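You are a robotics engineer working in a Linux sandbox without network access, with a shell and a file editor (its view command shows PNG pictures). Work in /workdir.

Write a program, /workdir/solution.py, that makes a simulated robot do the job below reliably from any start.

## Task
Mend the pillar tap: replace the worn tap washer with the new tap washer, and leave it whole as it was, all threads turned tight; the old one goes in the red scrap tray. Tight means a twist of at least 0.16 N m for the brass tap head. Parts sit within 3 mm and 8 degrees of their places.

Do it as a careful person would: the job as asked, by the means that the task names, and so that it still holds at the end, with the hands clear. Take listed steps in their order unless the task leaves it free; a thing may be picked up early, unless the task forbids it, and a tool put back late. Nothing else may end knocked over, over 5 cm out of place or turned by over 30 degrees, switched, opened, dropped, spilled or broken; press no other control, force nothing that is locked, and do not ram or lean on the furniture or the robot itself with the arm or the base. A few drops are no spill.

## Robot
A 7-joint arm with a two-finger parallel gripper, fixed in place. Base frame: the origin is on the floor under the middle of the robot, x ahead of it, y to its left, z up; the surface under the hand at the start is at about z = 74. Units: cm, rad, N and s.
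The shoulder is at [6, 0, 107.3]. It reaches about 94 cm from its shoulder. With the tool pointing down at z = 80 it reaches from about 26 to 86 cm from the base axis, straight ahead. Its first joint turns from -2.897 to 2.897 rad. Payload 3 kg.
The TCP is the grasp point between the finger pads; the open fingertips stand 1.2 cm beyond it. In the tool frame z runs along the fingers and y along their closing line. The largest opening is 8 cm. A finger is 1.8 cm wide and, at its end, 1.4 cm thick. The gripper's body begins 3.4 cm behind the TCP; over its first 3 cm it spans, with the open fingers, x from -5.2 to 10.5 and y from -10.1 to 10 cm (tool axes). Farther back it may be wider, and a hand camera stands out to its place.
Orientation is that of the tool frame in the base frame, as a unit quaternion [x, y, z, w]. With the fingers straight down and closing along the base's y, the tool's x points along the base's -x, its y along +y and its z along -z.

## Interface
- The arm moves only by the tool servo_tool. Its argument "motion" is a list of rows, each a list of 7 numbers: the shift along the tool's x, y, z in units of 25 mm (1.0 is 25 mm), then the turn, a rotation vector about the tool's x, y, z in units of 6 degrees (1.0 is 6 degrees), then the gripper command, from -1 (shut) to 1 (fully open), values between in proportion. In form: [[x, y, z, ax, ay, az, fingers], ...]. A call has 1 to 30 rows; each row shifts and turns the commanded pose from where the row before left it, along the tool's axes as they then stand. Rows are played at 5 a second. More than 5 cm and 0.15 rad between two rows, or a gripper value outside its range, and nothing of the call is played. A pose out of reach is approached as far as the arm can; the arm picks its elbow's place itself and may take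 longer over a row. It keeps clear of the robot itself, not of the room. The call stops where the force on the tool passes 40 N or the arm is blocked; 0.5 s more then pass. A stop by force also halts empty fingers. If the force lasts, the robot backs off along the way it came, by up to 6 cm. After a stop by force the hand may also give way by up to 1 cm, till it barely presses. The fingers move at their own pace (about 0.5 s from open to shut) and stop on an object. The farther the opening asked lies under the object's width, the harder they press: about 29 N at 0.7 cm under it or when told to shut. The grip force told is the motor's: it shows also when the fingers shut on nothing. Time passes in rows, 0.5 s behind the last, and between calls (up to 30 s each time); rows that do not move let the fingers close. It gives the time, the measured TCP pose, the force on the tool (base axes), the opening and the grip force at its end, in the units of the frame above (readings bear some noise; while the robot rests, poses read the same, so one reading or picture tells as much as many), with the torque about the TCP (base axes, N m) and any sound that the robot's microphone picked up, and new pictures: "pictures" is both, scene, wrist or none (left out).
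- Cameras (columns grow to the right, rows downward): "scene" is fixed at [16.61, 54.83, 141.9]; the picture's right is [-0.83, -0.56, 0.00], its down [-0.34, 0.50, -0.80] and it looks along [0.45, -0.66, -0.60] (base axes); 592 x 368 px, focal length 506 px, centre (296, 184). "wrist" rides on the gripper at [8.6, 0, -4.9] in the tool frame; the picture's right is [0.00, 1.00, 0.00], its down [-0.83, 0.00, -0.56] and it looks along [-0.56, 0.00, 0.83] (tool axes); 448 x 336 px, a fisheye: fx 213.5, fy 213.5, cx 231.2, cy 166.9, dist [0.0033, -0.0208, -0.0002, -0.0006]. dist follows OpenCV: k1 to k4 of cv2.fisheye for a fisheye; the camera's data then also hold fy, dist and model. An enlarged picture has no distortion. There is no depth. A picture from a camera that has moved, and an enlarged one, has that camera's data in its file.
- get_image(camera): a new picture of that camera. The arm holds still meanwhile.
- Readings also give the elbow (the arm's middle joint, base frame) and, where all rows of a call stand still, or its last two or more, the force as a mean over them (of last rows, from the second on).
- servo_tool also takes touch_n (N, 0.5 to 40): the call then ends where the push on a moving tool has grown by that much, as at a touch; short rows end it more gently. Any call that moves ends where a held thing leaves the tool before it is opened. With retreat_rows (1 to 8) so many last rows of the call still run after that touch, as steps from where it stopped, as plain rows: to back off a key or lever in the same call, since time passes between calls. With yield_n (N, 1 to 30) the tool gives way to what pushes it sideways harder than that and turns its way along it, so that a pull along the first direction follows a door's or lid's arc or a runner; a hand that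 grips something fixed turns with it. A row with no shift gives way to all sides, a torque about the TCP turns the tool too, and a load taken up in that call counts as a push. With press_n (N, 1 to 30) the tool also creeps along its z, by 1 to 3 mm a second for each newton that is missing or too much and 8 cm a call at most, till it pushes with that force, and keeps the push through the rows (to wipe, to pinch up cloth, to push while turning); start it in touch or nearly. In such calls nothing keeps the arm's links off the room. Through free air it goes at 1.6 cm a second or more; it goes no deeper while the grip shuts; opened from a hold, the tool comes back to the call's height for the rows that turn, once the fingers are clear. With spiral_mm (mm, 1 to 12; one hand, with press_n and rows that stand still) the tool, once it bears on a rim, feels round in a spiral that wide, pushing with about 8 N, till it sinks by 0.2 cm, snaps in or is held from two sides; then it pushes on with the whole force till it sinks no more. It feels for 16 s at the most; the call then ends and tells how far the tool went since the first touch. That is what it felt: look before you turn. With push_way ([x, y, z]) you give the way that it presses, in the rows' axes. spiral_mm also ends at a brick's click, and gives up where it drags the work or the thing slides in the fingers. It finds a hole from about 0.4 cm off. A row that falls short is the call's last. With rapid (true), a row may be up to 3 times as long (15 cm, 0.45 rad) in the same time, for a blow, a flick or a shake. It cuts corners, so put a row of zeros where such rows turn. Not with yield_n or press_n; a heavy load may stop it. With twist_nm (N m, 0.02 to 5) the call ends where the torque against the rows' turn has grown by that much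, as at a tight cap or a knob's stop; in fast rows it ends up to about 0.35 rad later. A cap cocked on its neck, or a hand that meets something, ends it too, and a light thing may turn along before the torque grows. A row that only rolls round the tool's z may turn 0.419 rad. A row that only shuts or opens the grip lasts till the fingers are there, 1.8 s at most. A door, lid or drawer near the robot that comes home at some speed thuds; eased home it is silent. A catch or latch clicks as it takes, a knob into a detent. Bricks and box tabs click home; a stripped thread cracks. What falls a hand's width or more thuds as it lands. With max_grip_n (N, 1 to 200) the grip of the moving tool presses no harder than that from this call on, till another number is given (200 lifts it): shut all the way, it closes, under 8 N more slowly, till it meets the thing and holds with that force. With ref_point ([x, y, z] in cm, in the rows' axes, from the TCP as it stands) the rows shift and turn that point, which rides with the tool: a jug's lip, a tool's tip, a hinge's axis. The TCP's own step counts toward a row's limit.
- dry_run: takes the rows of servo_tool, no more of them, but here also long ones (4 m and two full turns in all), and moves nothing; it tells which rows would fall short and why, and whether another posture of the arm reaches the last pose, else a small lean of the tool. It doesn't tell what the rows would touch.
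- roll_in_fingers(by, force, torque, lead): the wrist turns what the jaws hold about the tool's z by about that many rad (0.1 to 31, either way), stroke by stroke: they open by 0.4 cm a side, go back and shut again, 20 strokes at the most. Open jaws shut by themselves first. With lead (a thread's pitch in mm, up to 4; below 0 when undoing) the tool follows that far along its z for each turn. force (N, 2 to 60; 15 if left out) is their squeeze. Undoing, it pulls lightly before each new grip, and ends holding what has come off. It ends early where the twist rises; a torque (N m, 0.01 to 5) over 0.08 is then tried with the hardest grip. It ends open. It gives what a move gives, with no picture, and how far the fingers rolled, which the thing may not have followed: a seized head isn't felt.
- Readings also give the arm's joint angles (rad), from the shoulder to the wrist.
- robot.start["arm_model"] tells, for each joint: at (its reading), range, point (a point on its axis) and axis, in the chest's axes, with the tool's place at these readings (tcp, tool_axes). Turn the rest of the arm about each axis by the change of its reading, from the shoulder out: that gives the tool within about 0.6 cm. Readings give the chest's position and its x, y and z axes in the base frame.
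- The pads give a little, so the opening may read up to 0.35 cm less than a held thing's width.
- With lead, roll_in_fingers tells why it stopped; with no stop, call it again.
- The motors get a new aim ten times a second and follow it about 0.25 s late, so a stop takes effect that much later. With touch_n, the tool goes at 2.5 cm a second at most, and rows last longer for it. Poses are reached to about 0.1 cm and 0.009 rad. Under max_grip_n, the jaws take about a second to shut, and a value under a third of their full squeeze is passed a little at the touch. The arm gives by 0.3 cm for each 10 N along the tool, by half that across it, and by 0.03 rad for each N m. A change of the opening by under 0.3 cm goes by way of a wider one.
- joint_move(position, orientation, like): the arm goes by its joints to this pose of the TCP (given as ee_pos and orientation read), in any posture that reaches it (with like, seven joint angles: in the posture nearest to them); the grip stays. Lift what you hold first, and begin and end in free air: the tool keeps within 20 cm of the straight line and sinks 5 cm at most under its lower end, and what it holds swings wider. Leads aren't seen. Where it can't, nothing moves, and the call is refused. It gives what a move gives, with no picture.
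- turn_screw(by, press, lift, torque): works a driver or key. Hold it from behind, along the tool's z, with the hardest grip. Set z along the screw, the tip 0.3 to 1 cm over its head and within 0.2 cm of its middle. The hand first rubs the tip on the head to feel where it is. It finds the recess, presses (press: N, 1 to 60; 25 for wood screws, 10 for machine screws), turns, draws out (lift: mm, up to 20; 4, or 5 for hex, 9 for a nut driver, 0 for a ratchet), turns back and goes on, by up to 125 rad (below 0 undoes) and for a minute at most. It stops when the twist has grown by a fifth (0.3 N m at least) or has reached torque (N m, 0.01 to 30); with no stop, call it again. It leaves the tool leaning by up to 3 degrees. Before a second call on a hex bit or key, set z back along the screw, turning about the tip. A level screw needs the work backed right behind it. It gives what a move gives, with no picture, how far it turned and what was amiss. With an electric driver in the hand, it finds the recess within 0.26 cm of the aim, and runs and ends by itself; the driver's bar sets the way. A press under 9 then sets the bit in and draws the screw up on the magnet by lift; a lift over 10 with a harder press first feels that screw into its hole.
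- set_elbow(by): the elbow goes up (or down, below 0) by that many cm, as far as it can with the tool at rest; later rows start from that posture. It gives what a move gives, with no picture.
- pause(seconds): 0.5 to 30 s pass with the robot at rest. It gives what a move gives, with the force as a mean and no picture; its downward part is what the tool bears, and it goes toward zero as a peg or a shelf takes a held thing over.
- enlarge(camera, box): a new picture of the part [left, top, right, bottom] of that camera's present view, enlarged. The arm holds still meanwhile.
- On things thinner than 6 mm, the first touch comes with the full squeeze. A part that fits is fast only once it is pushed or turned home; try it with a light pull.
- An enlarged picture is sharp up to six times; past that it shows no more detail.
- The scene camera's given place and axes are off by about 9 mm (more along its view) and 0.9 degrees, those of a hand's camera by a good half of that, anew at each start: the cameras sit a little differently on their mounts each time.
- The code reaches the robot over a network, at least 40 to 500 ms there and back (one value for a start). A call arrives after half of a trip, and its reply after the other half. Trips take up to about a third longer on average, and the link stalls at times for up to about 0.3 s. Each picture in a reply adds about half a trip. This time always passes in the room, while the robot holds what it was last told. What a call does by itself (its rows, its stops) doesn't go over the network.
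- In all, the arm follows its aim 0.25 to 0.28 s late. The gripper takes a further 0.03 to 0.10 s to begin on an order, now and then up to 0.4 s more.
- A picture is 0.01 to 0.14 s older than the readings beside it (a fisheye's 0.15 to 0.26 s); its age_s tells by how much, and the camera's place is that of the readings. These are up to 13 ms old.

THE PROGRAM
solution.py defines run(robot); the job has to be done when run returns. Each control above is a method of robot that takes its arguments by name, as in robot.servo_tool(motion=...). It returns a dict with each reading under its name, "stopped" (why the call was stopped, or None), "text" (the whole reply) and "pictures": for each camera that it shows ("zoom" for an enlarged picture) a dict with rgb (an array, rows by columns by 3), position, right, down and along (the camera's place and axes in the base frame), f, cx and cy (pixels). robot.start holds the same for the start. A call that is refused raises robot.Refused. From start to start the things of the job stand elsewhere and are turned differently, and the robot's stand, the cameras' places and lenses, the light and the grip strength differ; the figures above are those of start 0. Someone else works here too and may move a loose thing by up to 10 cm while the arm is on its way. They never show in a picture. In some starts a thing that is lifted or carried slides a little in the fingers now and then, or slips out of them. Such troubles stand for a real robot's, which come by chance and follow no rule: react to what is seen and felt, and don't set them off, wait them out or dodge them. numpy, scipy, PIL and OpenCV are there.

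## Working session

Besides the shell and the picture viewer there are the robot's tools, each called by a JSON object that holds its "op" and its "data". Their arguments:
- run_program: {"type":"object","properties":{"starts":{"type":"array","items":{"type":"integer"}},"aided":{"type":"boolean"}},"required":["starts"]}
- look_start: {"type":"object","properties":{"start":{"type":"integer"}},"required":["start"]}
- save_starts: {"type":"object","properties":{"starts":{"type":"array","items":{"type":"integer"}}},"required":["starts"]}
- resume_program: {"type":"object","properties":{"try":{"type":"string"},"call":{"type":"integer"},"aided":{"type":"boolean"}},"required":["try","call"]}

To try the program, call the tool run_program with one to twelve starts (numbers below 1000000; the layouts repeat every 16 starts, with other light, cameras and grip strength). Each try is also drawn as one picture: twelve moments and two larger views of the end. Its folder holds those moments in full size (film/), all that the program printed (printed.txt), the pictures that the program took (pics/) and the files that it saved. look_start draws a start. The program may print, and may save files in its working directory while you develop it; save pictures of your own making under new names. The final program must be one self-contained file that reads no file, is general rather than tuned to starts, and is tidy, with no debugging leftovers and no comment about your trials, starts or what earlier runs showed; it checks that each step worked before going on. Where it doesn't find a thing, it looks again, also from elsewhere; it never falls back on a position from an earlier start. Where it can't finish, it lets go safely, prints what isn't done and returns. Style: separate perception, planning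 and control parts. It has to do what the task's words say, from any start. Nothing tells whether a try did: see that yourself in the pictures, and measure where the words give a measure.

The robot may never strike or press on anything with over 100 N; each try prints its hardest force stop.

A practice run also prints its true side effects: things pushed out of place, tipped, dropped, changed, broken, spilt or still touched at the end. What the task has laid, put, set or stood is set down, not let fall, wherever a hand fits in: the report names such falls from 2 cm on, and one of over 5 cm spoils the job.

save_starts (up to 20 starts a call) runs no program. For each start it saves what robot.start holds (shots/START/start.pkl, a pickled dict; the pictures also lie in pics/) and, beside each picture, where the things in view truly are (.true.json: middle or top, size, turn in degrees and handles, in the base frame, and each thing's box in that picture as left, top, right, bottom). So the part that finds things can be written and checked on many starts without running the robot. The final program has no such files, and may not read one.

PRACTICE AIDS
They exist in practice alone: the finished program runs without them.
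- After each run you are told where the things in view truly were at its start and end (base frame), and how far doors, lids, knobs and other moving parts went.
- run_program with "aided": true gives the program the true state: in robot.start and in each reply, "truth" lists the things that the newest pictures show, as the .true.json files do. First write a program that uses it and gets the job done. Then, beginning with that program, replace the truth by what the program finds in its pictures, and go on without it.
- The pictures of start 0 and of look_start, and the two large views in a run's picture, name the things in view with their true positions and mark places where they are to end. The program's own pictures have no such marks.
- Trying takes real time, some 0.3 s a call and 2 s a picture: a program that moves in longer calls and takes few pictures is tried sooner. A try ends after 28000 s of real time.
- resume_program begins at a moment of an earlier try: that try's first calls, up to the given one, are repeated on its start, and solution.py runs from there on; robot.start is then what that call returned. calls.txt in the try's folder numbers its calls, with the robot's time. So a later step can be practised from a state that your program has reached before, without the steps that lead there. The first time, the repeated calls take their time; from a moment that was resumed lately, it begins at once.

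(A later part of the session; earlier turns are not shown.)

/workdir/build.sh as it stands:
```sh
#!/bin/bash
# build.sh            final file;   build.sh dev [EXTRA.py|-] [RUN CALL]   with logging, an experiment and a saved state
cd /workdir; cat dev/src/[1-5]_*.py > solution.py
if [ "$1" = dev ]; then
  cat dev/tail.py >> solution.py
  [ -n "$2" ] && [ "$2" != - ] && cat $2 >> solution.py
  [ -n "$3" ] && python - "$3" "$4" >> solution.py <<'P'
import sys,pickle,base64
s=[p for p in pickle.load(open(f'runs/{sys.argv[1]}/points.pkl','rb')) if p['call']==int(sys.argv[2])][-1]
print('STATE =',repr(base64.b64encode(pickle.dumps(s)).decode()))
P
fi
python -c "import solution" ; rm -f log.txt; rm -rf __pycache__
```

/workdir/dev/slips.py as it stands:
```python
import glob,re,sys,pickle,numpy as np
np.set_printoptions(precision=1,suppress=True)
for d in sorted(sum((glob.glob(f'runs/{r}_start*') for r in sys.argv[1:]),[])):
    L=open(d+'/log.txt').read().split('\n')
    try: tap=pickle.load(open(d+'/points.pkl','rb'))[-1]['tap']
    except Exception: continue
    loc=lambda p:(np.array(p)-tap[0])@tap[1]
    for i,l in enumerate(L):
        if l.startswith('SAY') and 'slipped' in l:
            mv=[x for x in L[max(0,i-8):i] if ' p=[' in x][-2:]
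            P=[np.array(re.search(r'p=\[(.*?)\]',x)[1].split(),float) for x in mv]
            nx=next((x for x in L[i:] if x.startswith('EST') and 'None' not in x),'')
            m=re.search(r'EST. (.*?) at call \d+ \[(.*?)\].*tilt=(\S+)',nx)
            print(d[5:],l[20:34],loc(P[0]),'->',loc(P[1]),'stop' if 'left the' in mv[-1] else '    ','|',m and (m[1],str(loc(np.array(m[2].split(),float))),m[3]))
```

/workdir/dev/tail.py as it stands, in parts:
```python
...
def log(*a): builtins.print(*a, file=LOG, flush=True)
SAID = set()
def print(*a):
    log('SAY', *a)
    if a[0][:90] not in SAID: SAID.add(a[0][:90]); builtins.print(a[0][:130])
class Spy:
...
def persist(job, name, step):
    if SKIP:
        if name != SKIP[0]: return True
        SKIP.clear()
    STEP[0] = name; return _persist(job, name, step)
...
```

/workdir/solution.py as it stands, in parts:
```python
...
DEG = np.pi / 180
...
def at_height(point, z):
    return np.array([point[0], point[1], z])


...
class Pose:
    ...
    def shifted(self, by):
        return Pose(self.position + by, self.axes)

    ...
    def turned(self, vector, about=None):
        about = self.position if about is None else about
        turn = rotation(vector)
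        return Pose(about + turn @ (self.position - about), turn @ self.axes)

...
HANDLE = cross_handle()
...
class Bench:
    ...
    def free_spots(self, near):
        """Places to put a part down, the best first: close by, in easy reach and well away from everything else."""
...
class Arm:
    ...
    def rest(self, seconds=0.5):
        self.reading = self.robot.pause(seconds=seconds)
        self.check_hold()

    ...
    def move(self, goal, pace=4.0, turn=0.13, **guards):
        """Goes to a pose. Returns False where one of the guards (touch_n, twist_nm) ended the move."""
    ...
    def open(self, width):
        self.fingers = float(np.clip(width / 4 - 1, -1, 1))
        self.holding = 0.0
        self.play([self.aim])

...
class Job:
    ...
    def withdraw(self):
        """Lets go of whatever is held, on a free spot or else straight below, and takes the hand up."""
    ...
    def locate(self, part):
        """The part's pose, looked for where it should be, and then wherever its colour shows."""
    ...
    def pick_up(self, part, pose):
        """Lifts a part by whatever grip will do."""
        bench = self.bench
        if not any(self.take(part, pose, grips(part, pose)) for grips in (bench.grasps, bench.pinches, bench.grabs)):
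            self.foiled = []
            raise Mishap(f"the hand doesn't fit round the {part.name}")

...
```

{"op": "run_program", "data": {"starts": [135,136,137,138,139,140,141,142,143,144,145,146], "aided": false}}

```text
start 135: the program ran to its end; ended at 669 s after 460 calls; force stops 0; side effects: none; picture: runs/041_start135/film.png
truly, at the start (base frame, cm): new tap washer middle [53.0, 17.7, 75.7], turned -16.0 degrees; brass tap head middle [66.8, 9.0, 85.1], turned -90.0 degrees; cross handle middle [66.8, 9.0, 88.2], turned -90.0 degrees; scrap tray top [49.8, 1.2, 74.4], turned -117.0 degrees; red seal middle [56.8, -25.5, 74.6], turned -90.0 degrees; red scrap tray middle [49.8, 1.2, 74.9], turned -117.0 degrees; trap body middle [68.2, -24.5, 77.6], turned 0.0 degrees
truly, at the end (base frame, cm): brass tap head middle [66.8, 9.0, 85.1], turned -90.0 degrees; cross handle middle [66.8, 9.0, 88.2], turned -91.0 degrees; worn tap washer middle [49.8, 1.1, 76.1], turned -93.0 degrees; scrap tray top [49.8, 1.2, 74.4], turned -117.0 degrees; red scrap tray middle [49.8, 1.2, 74.9], turned -117.0 degrees; red seal middle [56.8, -25.5, 74.6], turned -90.0 degrees; trap body middle [68.2, -24.5, 77.6], turned 0.0 degrees; tap leaflet middle [85.3, 12.4, 87.3], turned -86.0 degrees
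While trying to screw the head in tight: the tap head doesn't go into its place
The tap is mended.

start 136: the program ran to its end; ended at 724 s after 534 calls; force stops 0; side effects: none; picture: runs/041_start136/film.png
truly, at the start (base frame, cm): new tap washer middle [41.3, 54.6, 75.7], turned 171.0 degrees; brass tap head middle [51.5, 50.1, 85.1], turned -45.0 degrees; cross handle middle [51.5, 50.1, 88.2], turned -45.0 degrees; scrap tray top [49.2, 35.3, 74.4], turned -40.0 degrees
truly, at the end (base frame, cm): brass tap head middle [51.5, 50.1, 85.1], turned 135.0 degrees; cross handle middle [51.4, 50.1, 88.1], turned -45.0 degrees; worn tap washer middle [49.1, 35.3, 76.1], turned -54.0 degrees; scrap tray top [49.2, 35.3, 74.4], turned -40.0 degrees; red scrap tray middle [49.2, 35.3, 74.9], turned -40.0 degrees; tap leaflet middle [64.1, 60.4, 87.3], turned -50.0 degrees; trap body middle [76.2, 27.4, 77.6], turned 45.0 degrees; red seal middle [68.8, 18.6, 74.6], turned -45.0 degrees
While trying to take the head out: the part slipped out of the fingers
While trying to screw the head in tight: the part slid in the fingers
The tap is mended.

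start 137: the program ran to its end; ended at 574 s after 420 calls; force stops 0; side effects: none; picture: runs/041_start137/film.png
truly, at the start (base frame, cm): new tap washer middle [27.9, 49.4, 75.7], turned 52.0 degrees; brass tap head middle [47.9, 53.6, 85.1], turned -45.0 degrees; cross handle middle [47.9, 53.6, 88.2], turned -45.0 degrees; scrap tray top [47.5, 36.7, 74.4], turned -63.0 degrees
truly, at the end (base frame, cm): brass tap head middle [47.9, 53.6, 85.1], turned -46.0 degrees; cross handle middle [47.9, 53.6, 88.2], turned -45.0 degrees; worn tap washer middle [47.5, 36.7, 76.1], turned -57.0 degrees; scrap tray top [47.6, 36.7, 74.4], turned -63.0 degrees; red scrap tray middle [47.6, 36.7, 74.9], turned -63.0 degrees; trap body middle [72.6, 30.9, 77.6], turned 45.0 degrees; red seal middle [65.3, 22.1, 74.6], turned -45.0 degrees; tap leaflet middle [70.3, 65.0, 87.3], turned -43.0 degrees
The tap is mended.

start 138: the program ran to its end; ended at 574 s after 446 calls; force stops 0; side effects: none; picture: runs/041_start138/film.png
truly, at the start (base frame, cm): new tap washer middle [34.7, 62.3, 75.7], turned -127.0 degrees; brass tap head middle [51.5, 57.1, 85.1], turned -45.0 degrees; cross handle middle [51.5, 57.1, 88.2], turned -45.0 degrees; scrap tray top [54.0, 39.6, 74.4], turned -64.0 degrees; red scrap tray middle [54.0, 39.6, 74.9], turned -64.0 degrees
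truly, at the end (base frame, cm): brass tap head middle [51.5, 57.1, 85.1], turned -45.0 degrees; cross handle middle [51.5, 57.1, 88.2], turned -45.0 degrees; worn tap washer middle [54.0, 39.8, 76.1], turned -55.0 degrees; scrap tray top [54.0, 39.6, 74.4], turned -64.0 degrees; red scrap tray middle [54.0, 39.6, 74.9], turned -64.0 degrees; trap body middle [76.2, 34.5, 77.6], turned 45.0 degrees; red seal middle [68.8, 25.7, 74.6], turned -45.0 degrees; tap leaflet middle [64.6, 73.1, 87.3], turned -51.0 degrees; black sealing ring middle [76.2, 19.7, 75.2], turned -45.0 degrees; seal rest middle [76.2, 19.7, 74.5], turned -45.0 degrees; trap bottom middle [83.3, 26.7, 76.6], turned -45.0 degrees
While trying to put the new washer in: the part slipped out of the fingers
The tap is mended.

start 139: the program ran to its end; ended at 735 s after 546 calls; force stops 0; side effects: none; picture: runs/041_start139/film.png
truly, at the start (base frame, cm): new tap washer middle [25.8, 68.1, 75.7], turned 27.0 degrees; brass tap head middle [47.9, 60.7, 85.1], turned -45.0 degrees; cross handle middle [47.9, 60.7, 88.2], turned -45.0 degrees; scrap tray top [54.4, 40.1, 74.4], turned -54.0 degrees; red scrap tray middle [54.4, 40.1, 74.9], turned -54.0 degrees
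truly, at the end (base frame, cm): brass tap head middle [47.9, 60.7, 85.1], turned 74.0 degrees; cross handle middle [47.9, 60.6, 88.1], turned 135.0 degrees; worn tap washer middle [54.2, 40.0, 76.1], turned -58.0 degrees; scrap tray top [54.4, 40.2, 74.4], turned -54.0 degrees; red scrap tray middle [54.4, 40.2, 74.9], turned -54.0 degrees; trap body middle [72.6, 38.0, 77.6], turned 45.0 degrees; red seal middle [65.3, 29.2, 74.6], turned -45.0 degrees; black sealing ring middle [72.7, 23.2, 75.2], turned -45.0 degrees; seal rest middle [72.7, 23.2, 74.5], turned -45.0 degrees; trap bottom middle [79.8, 30.3, 76.6], turned -45.0 degrees
While trying to screw the head in tight: the part slid in the fingers
While trying to screw the head in tight: the part slipped out of the fingers
While trying to push the handle on: the part slipped out of the fingers
The tap is mended.

start 140: the program ran to its end; ended at 905 s after 564 calls; force stops 0; side effects: none; picture: runs/041_start140/film.png
truly, at the start (base frame, cm): new tap washer middle [49.5, 66.8, 75.7], turned 49.0 degrees; brass tap head middle [51.5, 57.1, 85.1], turned -45.0 degrees; cross handle middle [51.5, 57.1, 88.2], turned -45.0 degrees; scrap tray top [64.0, 42.4, 74.4], turned -31.0 degrees; red scrap tray middle [64.0, 42.4, 74.9], turned -31.0 degrees
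truly, at the end (base frame, cm): brass tap head middle [51.5, 57.1, 85.1], turned -105.0 degrees; cross handle middle [51.5, 57.1, 88.2], turned -45.0 degrees; worn tap washer middle [63.9, 42.4, 76.1], turned -14.0 degrees; scrap tray top [64.0, 42.5, 74.4], turned -31.0 degrees; red scrap tray middle [64.0, 42.5, 74.9], turned -31.0 degrees; trap body middle [76.2, 34.5, 77.6], turned 45.0 degrees; red seal middle [68.8, 25.7, 74.6], turned -45.0 degrees; tap leaflet middle [65.0, 72.4, 87.3], turned -44.0 degrees; trap bottom middle [83.3, 26.7, 76.6], turned -45.0 degrees; black sealing ring middle [76.2, 19.7, 75.2], turned -45.0 degrees; seal rest middle [76.2, 19.7, 74.5], turned -45.0 degrees
While trying to screw the head in tight: the part slid in the fingers
While trying to screw the head in tight: the part slipped out of the fingers
The tap is mended.

start 141: the program ran to its end; ended at 592 s after 468 calls; force stops 0; side effects: none; picture: runs/041_start141/film.png
truly, at the start (base frame, cm): new tap washer middle [43.8, 53.2, 75.7], turned -37.0 degrees; brass tap head middle [44.4, 64.2, 85.1], turned -45.0 degrees; cross handle middle [44.4, 64.2, 88.2], turned -45.0 degrees; scrap tray top [49.7, 44.7, 74.4], turned -62.0 degrees
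truly, at the end (base frame, cm): brass tap head middle [44.4, 64.2, 85.1], turned -45.0 degrees; cross handle middle [44.4, 64.2, 88.2], turned -45.0 degrees; worn tap washer middle [49.7, 44.9, 76.1], turned -57.0 degrees; scrap tray top [49.8, 44.8, 74.4], turned -62.0 degrees; red scrap tray middle [49.8, 44.8, 74.9], turned -62.0 degrees; trap body middle [69.1, 41.5, 77.6], turned 45.0 degrees; red seal middle [61.7, 32.7, 74.6], turned -45.0 degrees; black sealing ring middle [69.2, 26.7, 75.2], turned -45.0 degrees; seal rest middle [69.2, 26.7, 74.5], turned -45.0 degrees; trap bottom middle [76.2, 33.8, 76.6], turned -45.0 degrees; tap leaflet middle [57.6, 81.2, 87.3], turned -33.0 degrees
While trying to put the new washer in: the new washer has shifted in the fingers
The tap is mended.

start 142: the program ran to its end; ended at 560 s after 409 calls; force stops 0; side effects: none; picture: runs/041_start142/film.png
truly, at the start (base frame, cm): new tap washer middle [30.6, 48.6, 75.7], turned -93.0 degrees; brass tap head middle [47.9, 53.6, 85.1], turned -45.0 degrees; cross handle middle [47.9, 53.6, 88.2], turned -45.0 degrees; scrap tray top [55.2, 37.4, 74.4], turned -80.0 degrees
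truly, at the end (base frame, cm): brass tap head middle [47.9, 53.6, 85.1], turned -45.0 degrees; cross handle middle [47.9, 53.6, 88.2], turned -45.0 degrees; worn tap washer middle [55.2, 37.5, 76.1], turned -45.0 degrees; scrap tray top [55.3, 37.5, 74.4], turned -80.0 degrees; red scrap tray middle [55.3, 37.5, 74.9], turned -80.0 degrees; trap body middle [72.6, 30.9, 77.6], turned 45.0 degrees; red seal middle [65.3, 22.1, 74.6], turned -45.0 degrees; black sealing ring middle [72.7, 16.1, 75.2], turned -45.0 degrees; seal rest middle [72.7, 16.1, 74.5], turned -45.0 degrees; trap bottom middle [79.8, 23.2, 76.6], turned -45.0 degrees
The tap is mended.

start 143: the program ran to its end; ended at 737 s after 553 calls; force stops 0; side effects: none; picture: runs/041_start143/film.png
truly, at the start (base frame, cm): new tap washer middle [41.9, 67.2, 75.7], turned -18.0 degrees; brass tap head middle [47.9, 53.6, 85.1], turned -45.0 degrees; cross handle middle [47.9, 53.6, 88.2], turned -45.0 degrees; scrap tray top [63.0, 45.6, 74.4], turned -35.0 degrees; red seal middle [65.3, 22.1, 74.6], turned -45.0 degrees; trap body middle [72.6, 30.9, 77.6], turned 45.0 degrees
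truly, at the end (base frame, cm): brass tap head middle [47.9, 53.6, 85.1], turned -45.0 degrees; cross handle middle [47.9, 53.6, 88.2], turned -45.0 degrees; worn tap washer middle [63.1, 45.5, 76.1], turned -68.0 degrees; scrap tray top [63.0, 45.6, 74.4], turned -35.0 degrees; tap leaflet middle [72.2, 61.9, 87.3], turned -45.0 degrees; red scrap tray middle [63.0, 45.6, 74.9], turned -35.0 degrees; trap body middle [72.6, 30.9, 77.6], turned 45.0 degrees; red seal middle [65.3, 22.1, 74.6], turned -45.0 degrees; trap bottom middle [79.8, 23.2, 76.6], turned -45.0 degrees; black sealing ring middle [72.7, 16.1, 75.2], turned -45.0 degrees
While trying to take the head out: the part slid in the fingers
While trying to take the head out: the part slipped out of the fingers
While trying to push the handle on: the part slipped out of the fingers
The tap is mended.

start 144: the program ran to its end; ended at 760 s after 442 calls; force stops 0; side effects: none; picture: runs/041_start144/film.png
truly, at the start (base frame, cm): new tap washer middle [49.8, 14.9, 75.7], turned 68.0 degrees; brass tap head middle [66.8, 9.0, 85.1], turned -90.0 degrees; cross handle middle [66.8, 9.0, 88.2], turned -90.0 degrees; scrap tray top [53.3, 2.9, 74.4], turned -118.0 degrees; red scrap tray middle [53.3, 2.9, 74.9], turned -118.0 degrees
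truly, at the end (base frame, cm): brass tap head middle [66.8, 9.0, 85.1], turned -89.0 degrees; cross handle middle [66.8, 9.0, 88.2], turned -90.0 degrees; worn tap washer middle [53.2, 2.9, 76.1], turned -101.0 degrees; scrap tray top [53.3, 2.9, 74.4], turned -118.0 degrees; red scrap tray middle [53.3, 2.9, 74.9], turned -118.0 degrees; trap body middle [68.2, -24.5, 77.6], turned 0.0 degrees; red seal middle [56.8, -25.5, 74.6], turned -90.0 degrees; tap leaflet middle [88.3, 1.8, 87.3], turned -78.0 degrees
While trying to put the new washer in: the new washer has moved
The tap is mended.

start 145: the program ran to its end; ended at 578 s after 444 calls; force stops 0; side effects: none; picture: runs/041_start145/film.png
truly, at the start (base frame, cm): new tap washer middle [62.8, 23.5, 75.7], turned -51.0 degrees; brass tap head middle [66.8, 14.0, 85.1], turned -90.0 degrees; cross handle middle [66.8, 14.0, 88.2], turned -90.0 degrees; scrap tray top [61.9, -5.3, 74.4], turned -117.0 degrees
truly, at the end (base frame, cm): brass tap head middle [66.8, 14.0, 85.1], turned -88.0 degrees; cross handle middle [66.8, 14.0, 88.2], turned -90.0 degrees; worn tap washer middle [61.9, -5.3, 76.1], turned -93.0 degrees; scrap tray top [61.9, -5.3, 74.4], turned -117.0 degrees; red scrap tray middle [61.9, -5.3, 74.9], turned -117.0 degrees; trap body middle [68.2, -19.5, 77.6], turned 0.0 degrees; red seal middle [56.8, -20.5, 74.6], turned -90.0 degrees; tap leaflet middle [86.8, 4.2, 87.3], turned -86.0 degrees; black sealing ring middle [57.8, -30.0, 75.2], turned -90.0 degrees; trap bottom middle [67.8, -30.0, 76.6], turned -90.0 degrees; seal rest middle [57.8, -30.0, 74.5], turned -90.0 degrees
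While trying to push the handle on: the part slipped out of the fingers
The tap is mended.

start 146: the program ran to its end; ended at 525 s after 408 calls; force stops 0; side effects: none; picture: runs/041_start146/film.png
truly, at the start (base frame, cm): new tap washer middle [33.6, 54.4, 75.7], turned -133.0 degrees; brass tap head middle [51.5, 50.1, 85.1], turned -45.0 degrees; cross handle middle [51.5, 50.1, 88.2], turned -45.0 degrees; scrap tray top [57.6, 33.7, 74.4], turned -53.0 degrees
truly, at the end (base frame, cm): brass tap head middle [51.5, 50.1, 85.1], turned -44.0 degrees; cross handle middle [51.5, 50.1, 88.2], turned -45.0 degrees; worn tap washer middle [57.6, 33.8, 76.1], turned -60.0 degrees; scrap tray top [57.7, 33.8, 74.4], turned -53.0 degrees; red scrap tray middle [57.7, 33.8, 74.9], turned -53.0 degrees; trap body middle [76.2, 27.4, 77.6], turned 45.0 degrees; red seal middle [68.8, 18.6, 74.6], turned -45.0 degrees; black sealing ring middle [76.2, 12.6, 75.2], turned -45.0 degrees; seal rest middle [76.2, 12.6, 74.5], turned -45.0 degrees; trap bottom middle [83.3, 19.7, 76.6], turned -45.0 degrees
The tap is mended.
```

```bash
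cd /workdir && cp -r dev/src dev/src_041 && python dev/slips.py 041 && cat c.sh && grep -n "doesn't go into" runs/041_start135/log.txt && grep -B14 -A40 "doesn't go into" runs/041_start135/log.txt | sed 's/ q=\[.*\] e=[0-9.]*//' | cut -c1-220
```

```text
041_start136 take the head  [-0.1 -0.  15.8] -> [-10.3  -6.5  15.6] stop | None
041_start138 put the new wa [-15.4  -8.5   3.3] -> [-15.5  -8.5   4.9]      | None
041_start139 screw the head [-15.  -13.6  18.9] -> [-15.  -13.5  11.5]      | None
041_start139 push the handl [ -0.6 -15.7   3.1] -> [ -0.7 -15.7  18.3] stop | None
041_start139 push the handl [-12.  -9.   3.] -> [-12.  -9.  12.] stop | None
041_start140 screw the head [-12.2 -16.2   4.6] -> [-12.2 -16.2  16.3] stop | None
041_start143 take the head  [ 0.   0.1 15.8] -> [ 0. -0. 16.] stop | None
041_start143 push the handl [ -1.1 -15.7   3.1] -> [ -1.3 -15.7  18.1] stop | None
041_start143 push the handl [  4.  -18.8  11.5] -> [  3.  -18.2  11.5] stop | None
041_start145 push the handl [  0.6 -16.    3.1] -> [  0.6 -15.9  16.8] stop | None
#!/bin/bash
# c.sh RUN PATTERN BEFORE AFTER : compact context of the first match
grep -m${5:-1} -B$3 -A$4 "$2" runs/$1/log.txt | sed "s/stopped in row/row/; s/the force on the tool changed by as much as was.*/touch/; s/ Tz=[-0-9.]*//; s/ g=[-0-9.]*//; s/  */ /g" | cut -c1-${6:-170}
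264:SAY While trying to screw the head in tight: the tap head doesn't go into its place
  301 n=1  p=[ 60.72 -11.13  77.29] a=[18.8  0.   0. ] F=[-0.3, -0.2, 0.8] Tz=-0.02 w=4.37 g=0.1 
  302 n=1  p=[ 60.63 -11.21  77.15] a=[18.8  0.   0. ] F=[0.8, 0.0, -0.8] Tz=-0.03 w=4.37 g=0.0 
  303 n=1  p=[ 60.74 -11.15  77.27] a=[18.8  0.   0. ] F=[-0.6, 0.3, -0.1] Tz=0.02 w=4.37 g=0.0 
  still 0.98
  306 n=3 {'max_grip_n': 60} p=[ 60.73 -11.16  77.25] a=[18.8  0.   0. ] F=[0.6, 0.1, -0.6] Tz=0.01 w=2.97 g=33.9 
  307 n=2  p=[ 60.59 -11.15  78.76] a=[18.8  0.   0. ] F=[-1.2, 0.6, -2.9] Tz=0.0 w=2.97 g=32.9 
  308 n=5  p=[ 60.88 -11.18  90.56] a=[18.8  0.   0. ] F=[-0.3, 0.0, -1.8] Tz=0.02 w=2.95 g=33.6 
  309 n=11  p=[66.88  8.94 90.24] a=[-59.9  -0.1  -0.1] F=[0.4, 0.1, -1.8] Tz=-0.01 w=2.95 g=33.1 
GRIP tap head at call 311 shift=[0. 0. 0.] swing=[0. 0. 0.] new  old  match=0.92 0.8s
  312 n=5  p=[66.84  9.   88.13] a=[-60.2   0.   -0.2] F=[0.5, 0.4, -2.1] Tz=0.0 w=2.95 g=32.9 
  313 n=1  p=[66.8   8.99 88.29] a=[-60.2   0.   -0.2] F=[0.4, 0.4, -1.6] Tz=0.01 w=2.95 g=33.2 
  314 n=25 {'press_n': 4, 'yield_n': 1} p=[66.76  9.02 86.21] a=[-59.8  -0.   -0.3] F=[-1.1, -0.4, 2.9] Tz=-0.03 w=2.95 g=33.1 
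  315 n=25 {'press_n': 4, 'yield_n': 1} p=[66.76  9.02 86.21] a=[-59.8  -0.   -0.3] F=[-1.1, 0.1, 2.9] Tz=-0.01 w=2.95 g=32.6 
  316 n=25 {'press_n': 4, 'spiral_mm': 4} p=[66.76  9.02 86.21] a=[-59.2  -0.1  -0.1] F=[0.2, 0.3, 0.4] Tz=-0.04 w=2.95 g=32.8 stopped in row 15: it sank and bears again, or is held from two sides;
SAY While trying to screw the head in tight: the tap head doesn't go into its place
STEP screw the head in tight POINT call=316 t=454.2
  317 n=5 {'touch_n': 4.5} p=[66.76  9.02 86.21] a=[-59.2  -0.1  -0.1] F=[-0.4, 0.9, -3.8] Tz=-0.01 w=2.95 g=32.9 stopped in row 4: the force on the tool changed by as much as was aske
  318 n=1  p=[66.76  9.02 86.21] a=[-59.2  -0.1  -0.1] F=[-2.0, 1.2, -2.9] Tz=-0.02 w=2.95 g=32.7 
  319 n=1  p=[66.85  8.95 86.24] a=[-59.2  -0.1  -0.1] F=[-0.3, -0.1, 0.3] Tz=0.02 w=4.35 g=0.1 
  320 n=4  p=[66.83  9.09 91.65] a=[-59.2  -0.1  -0.1] F=[0.2, 0.2, -0.4] Tz=-0.01 w=4.35 g=0.0 
  321 n=1  p=[66.79  9.09 92.59] a=[-59.2  -0.1  -0.1] F=[0.5, -0.4, 0.0] Tz=0.03 w=4.35 g=0.1 
  322 n=9  p=[64.81  8.7  92.7 ] a=[ 7.7 -0.2 -0.2] F=[0.0, 0.1, 0.5] Tz=0.0 w=4.35 g=0.0 
  323 n=1  p=[64.8   8.74 92.7 ] a=[ 7.6 -0.   0.1] F=[0.2, 0.8, 0.3] Tz=-0.02 w=7.96 g=0.0 
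  326 n=13  p=[67.18  7.04 92.66] a=[97.5  0.  -0.2] F=[0.6, -0.6, -0.9] Tz=-0.01 w=7.96 g=0.0 
ESTt tap head at call 328 [66.84  8.95 82.57]  match=0.95 0.4s
  329 n=4  p=[66.91  8.99 92.84] a=[120.4   0.2   0.1] F=[0.9, -0.6, 1.0] Tz=-0.02 w=7.96 g=0.0 
  330 n=1  p=[66.91  9.   92.39] a=[120.3   0.2   0.1] F=[0.1, -0.1, -1.0] Tz=0.02 w=7.96 g=0.1 
  331 n=1  p=[66.9   8.99 92.39] a=[120.3   0.2   0.1] F=[0.6, -0.8, 0.0] Tz=0.0 w=4.36 g=0.1 
  332 n=3  p=[66.9   8.99 90.83] a=[120.3   0.2   0.1] F=[0.2, 0.3, 0.0] Tz=0.01 w=4.36 g=0.0 
  333 n=1  p=[66.78  9.   90.92] a=[120.8  -0.4   0.1] F=[-0.4, 0.6, -0.4] Tz=0.02 w=4.36 g=0.1 
  334 n=1  p=[66.91  9.01 90.77] a=[120.8   0.2   0.1] F=[-0.5, 0.4, 0.2] Tz=0.0 w=4.36 g=0.0 
  335 n=1  p=[66.85  8.9  90.8 ] a=[120.8   0.2   0.1] F=[-0.4, -0.1, 0.7] Tz=0.02 w=4.36 g=0.0 
  336 n=13 {'touch_n': 5} p=[66.8   8.92 85.64] a=[120.8   0.2   0.1] F=[-0.4, 0.0, 0.6] Tz=0.03 w=4.36 g=0.0 
  337 n=1  p=[66.81  8.93 85.67] a=[120.8   0.2   0.1] F=[-0.8, 0.0, -0.5] Tz=0.01 w=4.36 g=0.1 
  338 n=3 {'max_grip_n': 60} p=[66.82  8.96 85.66] a=[120.8   0.1  -0.3] F=[-0.1, 0.3, -0.5] Tz=-0.02 w=2.98 g=33.0 
  339 n=25 {'press_n': 4, 'yield_n': 1} p=[66.82  8.96 85.66] a=[120.8  -0.1  -0.2] F=[-1.5, -1.3, 4.2] Tz=0.01 w=2.98 g=33.3 
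  340 n=1  p=[66.82  8.96 85.65] a=[120.8  -0.1  -0.2] F=[0.1, -1.2, -0.1] Tz=-0.04 w=4.38 g=0.1 
  341 n=1  p=[66.76  8.9  85.57] a=[120.8  -0.1  -0.2] F=[0.8, -0.4, 0.7] Tz=0.02 w=4.38 g=0.0 
  342 n=1  p=[66.75  8.9  85.57] a=[120.8  -0.1  -0.2] F=[-0.4, -0.3, 0.8] Tz=-0.01 w=4.38 g=0.0 
  343 n=1  p=[66.83  8.91 85.63] a=[120.8   0.    0.3] F=[-0.2, -0.4, 0.1] Tz=-0.02 w=4.38 g=0.1 
  344 n=1  p=[66.74  9.02 85.61] a=[120.8   0.    0.3] F=[-0.5, -0.7, 0.2] Tz=-0.01 w=4.38 g=0.1 
  345 n=1  p=[66.82  8.95 85.72] a=[120.8  -0.1  -0.2] F=[-0.9, -0.2, -0.1] Tz=-0.01 w=4.38 g=0.0 
  346 n=3 {'max_grip_n': 60} p=[66.84  8.97 85.71] a=[120.8  -0.1  -0.1] F=[0.4, 0.2, -0.1] Tz=-0.03 w=2.98 g=32.7 
  347 n=21 {'twist_nm': 0.1} p=[66.78  9.01 85.63] a=[-59.4  -0.1  -0.2] F=[-2.2, 1.5, -0.1] Tz=0.0 w=2.98 g=32.8 
  348 n=1  p=[66.89  8.88 85.76] a=[-59.4  -0.1  -0.1] F=[0.3, -0.4, -0.2] Tz=0.0 w=4.36 g=0.0 
  349 n=8  p=[66.83  9.06 85.64] a=[121.    0.3   0.1] F=[0.9, 1.0, 0.8] Tz=-0.04 w=4.36 g=0.0 
  350 n=1  p=[66.89  9.03 85.65] a=[120.3   0.3   0.1] F=[0.1, 0.0, -0.2] Tz=0.0 w=4.36 g=0.0 
  351 n=1  p=[66.78  9.06 85.65] a=[120.8  -0.1  -0.2] F=[0.1, 0.7, 1.1] Tz=0.01 w=4.36 g=0.0 
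  352 n=1  p=[66.84  8.84 85.68] a=[120.7  -0.1  -0.2] F=[-1.1, -0.3, -0.2] Tz=-0.01 w=4.36 g=0.0 
  353 n=1  p=[66.78  8.95 85.68] a=[120.7  -0.1  -0.2] F=[-0.3, 0.6, -0.1] Tz=-0.02 w=4.36 g=0.1 
  354 n=3 {'max_grip_n': 60} p=[66.83  8.97 85.7 ] a=[120.7   0.    0.3] F=[1.8, 0.9, -0.9] Tz=-0.03 w=2.98 g=33.1 
  355 n=21 {'twist_nm': 0.1} p=[66.78  9.03 85.6 ] a=[-59.    0.1   0.1] F=[-3.3, 4.9, -0.9] Tz=-0.05 w=2.98 g=33.0 
  356 n=1  p=[66.78  9.03 85.6 ] a=[-59.2   0.1   0.1] F=[0.6, -0.2, -0.6] Tz=-0.01 w=4.38 g=0.0 
  357 n=8  p=[66.79  8.92 85.75] a=[121.4   0.2  -0.1] F=[-0.3, -0.1, 0.0] Tz=-0.01 w=4.38 g=0.1 
  358 n=1  p=[66.8   8.93 85.77] a=[120.9   0.1  -0.1] F=[0.3, -0.4, -0.4] Tz=0.01 w=4.38 g=0.1 
```

```bash
cd /workdir && python dev/slips.py 028 030 031 032 033 034 041 2>&1 | cut -c1-170
```

```text
028_start18 take the handl [-0.1 -0.1 17.7] -> [ -1.7 -15.6  17.8]      | None
028_start22 push the handl [ -4.4 -23.    3. ] -> [ -4.6 -22.8   5.7] stop | ('handle', '[ -4.3 -22.8  -0.1]', '0.9/0')
028_start24 push the handl [ -6.8 -15.7   3.1] -> [ -6.7 -15.7  16.3] stop | ('handle', '[ -6.6 -15.9  -0. ]', '1.4/0')
030_start30 screw the head [-16.6  -5.8   4.6] -> [-16.7  -5.9  15.9] stop | ('tap head', '[-15.9  -1.4   2. ]', '103.4/103')
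030_start32 take the head  [-0.1  0.  15.8] -> [19.9 -4.1 16. ] stop | ('tap head', '[13.5 -6.1  2. ]', '102.3/103')
030_start34 take the handl [-0.  -0.2 17.9] -> [ -1.2 -15.7  17.8] stop | ('handle', '[ -9.1 -10.6   1.7]', '178.9/180')
030_start39 take the head  [ 0.1  0.  15.9] -> [22.  -6.2 16. ]      | ('tap head', '[19.2 -3.9  2.2]', '106.6/103')
030_start39 screw the head [ 24.6 -20.8   4.6] -> [ 24.8 -20.9  16. ] stop | ('tap head', '[ 24.8 -20.4  -0. ]', '0.3/0')
030_start39 push the handl [-18.1  -5.9   1.6] -> [-18.   -6.1   3.1]      | ('handle', '[-17.8  -6.2   0. ]', '1.6/0')
030_start39 push the handl [-17.9  -6.2   3. ] -> [-17.8  -6.   14.5] stop | ('handle', '[-23.3  -5.1  -0. ]', '1.3/0')
031_start30 take the handl [  4.4 -15.4  17.6] -> [  4.4 -15.3   8.4]      | ('handle', '[  3.5 -15.1   0. ]', '1.0/0')
031_start30 put the new wa [ -8.4 -16.   14.5] -> [-0.5 -1.2 14.5] stop | ('new washer', '[ -2.4 -12.8   1.3]', '107.9/105')
031_start30 screw the head [-16.6  -5.7   4.7] -> [-16.7  -5.7  16.2] stop | ('tap head', '[-16.5  -5.6  -0. ]', '0.5/0')
031_start40 take the handl [ 0.  -0.  17.7] -> [ -6.8 -15.8  17.8] stop | ('handle', '[-11.5   4.5  -0. ]', '0.6/0')
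031_start40 put the new wa [-15.8  -4.4   3.2] -> [-15.8  -4.5   3.4] stop | ('new washer', '[-14.8  -5.5   1.3]', '107.5/104')
031_start40 put the new wa [-19.6 -19.8   4.9] -> [-19.5 -19.8  14.7] stop | ('new washer', '[-12.9 -18.    1.3]', '108.0/105')
031_start40 put the new wa [-15.6 -18.4  10. ] -> [-19.7 -19.2  10. ] stop | ('new washer', '[-19.  -18.1   1.4]', '110.4/105')
031_start43 push the handl [  1.8 -15.6   1.6] -> [  1.8 -15.5   3.2]      | ('handle', '[  2.  -15.3   0. ]', '0.8/0')
031_start43 push the handl [  2.  -15.2   3.1] -> [  2.  -15.3  18.4]      | ('handle', '[ 17.9 -18.9   0. ]', '0.4/0')
031_start45 put the new wa [ 7.6 -8.2  4.8] -> [ 7.5 -7.9 14.8] stop | ('new washer', '[ 10.7 -10.6   0. ]', '0.2/0')
031_start46 take the head  [-0.   0.  15.7] -> [-10.3  -3.1  15.8] stop | ('tap head', '[-25.1  -3.5   2. ]', '103.4/103')
031_start46 put the new wa [ -9.  -15.6   3.4] -> [ -9.  -15.7   4.8] stop | ('new washer', '[ -9.2 -15.7  -0. ]', '0.4/0')
031_start46 put the new wa [ -9.1 -15.7   4.7] -> [ -9.1 -15.7  14.7] stop | ('new washer', '[  1.8 -12.1   0. ]', '0.4/0')
031_start49 take the handl [  0.4 -16.1  17.9] -> [  0.4 -16.1   8.7]      | ('handle', '[ 22.4 -40.    0.5]', '59.1/0')
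031_start49 screw the head [  0.6 -16.    4.6] -> [  0.7 -16.2  16.3]      | ('tap head', '[  0.2 -16.8  -0. ]', '0.5/0')
031_start49 screw the head [  0.1 -16.9  16.2] -> [ 0.2 -0.3 16.1] stop | ('tap head', '[  6.6 -11.6   2.1]', '105.3/103')
031_start49 screw the head [ 10.5 -13.2   3.3] -> [ 10.4 -13.   11.3]      | ('tap head', '[ 6.7 -9.3  2. ]', '104.5/103')
031_start50 push the handl [ -1.1 -15.6   3.2] -> [ -1.1 -15.7  18.3]      | ('handle', '[ -7.6 -15.2   1.8]', '179.1/180')
032_start40 take the head  [-21.5 -12.3  10.7] -> [-21.5 -12.3   7. ] stop | ('tap head', '[-24.7  -5.6   0.7]', '43.6/45')
032_start40 put the new wa [-10.5  -3.7   4.9] -> [-10.4  -3.8  14.6] stop | ('new washer', '[-8.7 -5.1  1.3]', '108.5/105')
032_start40 put the new wa [-22.1 -17.8   4.4] -> [-22.2 -17.8   4. ] stop | ('new washer', '[-21.8 -18.7   1.4]', '107.7/105')
032_start40 screw the head [-23.9  -2.5  11.6] -> [-24.   -2.6  11.5] stop | ('tap head', '[-17.7   1.5   2. ]', '103.0/103')
032_start40 screw the head [-18.4  -3.1   1.6] -> [-18.4  -3.1   3.3]      | ('tap head', '[-14.3  -0.5   2. ]', '102.3/103')
032_start40 screw the head [-28.5 -16.5   4.6] -> [-28.5 -16.3  16.3] stop | ('tap head', '[-29.  -16.1  -0. ]', '0.2/0')
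032_start49 take the head  [-0.  -0.1 15.8] -> [-13.6 -16.4  15.8] stop | ('tap head', '[-13.  -15.8  -0. ]', '0.5/0')
032_start49 put the new wa [-4.4 -9.3  4.8] -> [-4.3 -9.5 15. ] stop | ('new washer', '[-6.3 -9.2  1.4]', '108.5/105')
032_start49 put the new wa [-18.8  -1.4   3.2] -> [-18.8  -1.7  10.1] stop | ('new washer', '[-17.1   1.5   1.4]', '108.2/105')
032_start49 put the new wa [-15.6  -1.   10. ] -> [-20.3  -5.7  10.1] stop | ('new washer', '[-7.4 -5.4  1.4]', '113.1/105')
032_start49 put the new wa [-22.1  -7.3   4.9] -> [-22.1  -7.3  14.7] stop | ('new washer', '[-24.7  -6.8   1.4]', '108.2/105')
032_start51 take the handl [ 0.  -0.  17.7] -> [ -6.8 -24.3  17.6]      | ('handle', '[ -7.8 -13.2   1.8]', '178.3/180')
032_start51 push the handl [-10.1 -14.1   3. ] -> [-10.1 -14.2  12. ] stop | ('handle', '[ -9.5 -15.9   1.8]', '179.2/180')
032_start51 push the handl [ -6.9 -16.1   3.1] -> [ -7.  -16.2  17.3] stop | ('handle', '[ -8.5 -16.6  -0. ]', '0.0/0')
032_start56 screw the head [-21.6 -12.3  16.3] -> [-10.5  -6.1  16.2] stop | ('tap head', '[-15.  -15.    2.1]', '104.7/103')
032_start56 screw the head [-13.1 -14.    8.8] -> [-13.1 -13.9   9.2] stop | ('tap head', '[-20.9 -13.2   2. ]', '103.6/103')
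032_start56 screw the head [-27.  -17.8   4.6] -> [-27.  -17.7  16.2] stop | ('tap head', '[-26.9 -18.    1. ]', '53.0/54')
032_start58 take the head  [ 0.1 -0.  14.5] -> [ 0.1  0.  15.8] stop | ('tap head', '[ -0.3 -33.5   2.1]', '104.1/103')
032_start58 screw the head [ -4.5 -31.3  16.1] -> [ -2.2 -15.3  16.3] stop | ('tap head', '[  3.8 -18.6   2. ]', '103.0/103')
032_start58 push the handl [ -4.1 -15.6   1.6] -> [ -4.1 -15.5   3.2] stop | ('handle', '[ -4.5 -15.4   0. ]', '0.0/0')
Traceback (most recent call last):
  File "/workdir/dev/slips.py", line 4, in <module>
    L=open(d+'/log.txt').read().split('\n')
      ~~~~^^^^^^^^^^^^^^
FileNotFoundError: [Errno 2] No such file or directory: 'runs/033_start100/log.txt'
```

```bash
cd /workdir && cat > dev/x_drop.py <<'E'
MAXCALLS = 2200
def let_go(job, rng, part):
    arm, b = job.arm, job.bench
    spot = b.free_spots(arm.aim.position)[0]
    start = arm.aim; way = at_height(spot - start.position, 0)
    share = rng.choice([0, 0, 0.1, 0.2, 0.3, 0.5, 0.8])
    lean = start.turned(rng.normal(0, 4, 3) * DEG * [1, 1, 0])
    arm.move(lean.shifted(share * way), 2.5)
    job.held = None
    arm.fingers = (arm.width + 0.25) / 4 - 1; arm.holding = 0
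    arm.move(start.shifted(min(1, share + 0.4) * way), 2.5)
    arm.rest(1.5)
    job.lost[part] = arm.pose.position; job.dropped.add(part)
    log('DROP', part.name, 'share', share, 'call', CALLS[0])
def EXPERIMENT(job):
    rng = np.random.default_rng(int(np.asarray(job.arm.robot.start['pictures']['wrist']['rgb']).sum()))
    if not job.persist('find', job.find_tap): return
    def off():
        pose = job.locate(HANDLE)
        job.pick_up(HANDLE, pose); let_go(job, rng, HANDLE)
    for i in range(7):
        if not job.persist('off', off): break
        c = CALLS[0]
        ok = job.persist('on', job.fit_handle)
        log('RESULT', ok, CALLS[0] - c)
        if not ok: break
    job.withdraw(); print('loops', i + 1, ok)
E
bash build.sh dev dev/x_drop.py; sed -i 's/^SAID = set()/SAID = set()/' solution.py; python - <<'E'
import re
s=open('/workdir/dev/tail.py').read()
s=s.replace("    if a[0][:90] not in SAID: SAID.add(a[0][:90]); builtins.print(a[0][:130])","    t = ' '.join(map(str, a))\n    if t[:90] not in SAID: SAID.add(t[:90]); builtins.print(t[:130])")
open('/workdir/dev/tail.py','w').write(s)
E
bash build.sh dev dev/x_drop.py
```

```text
(no output)
```

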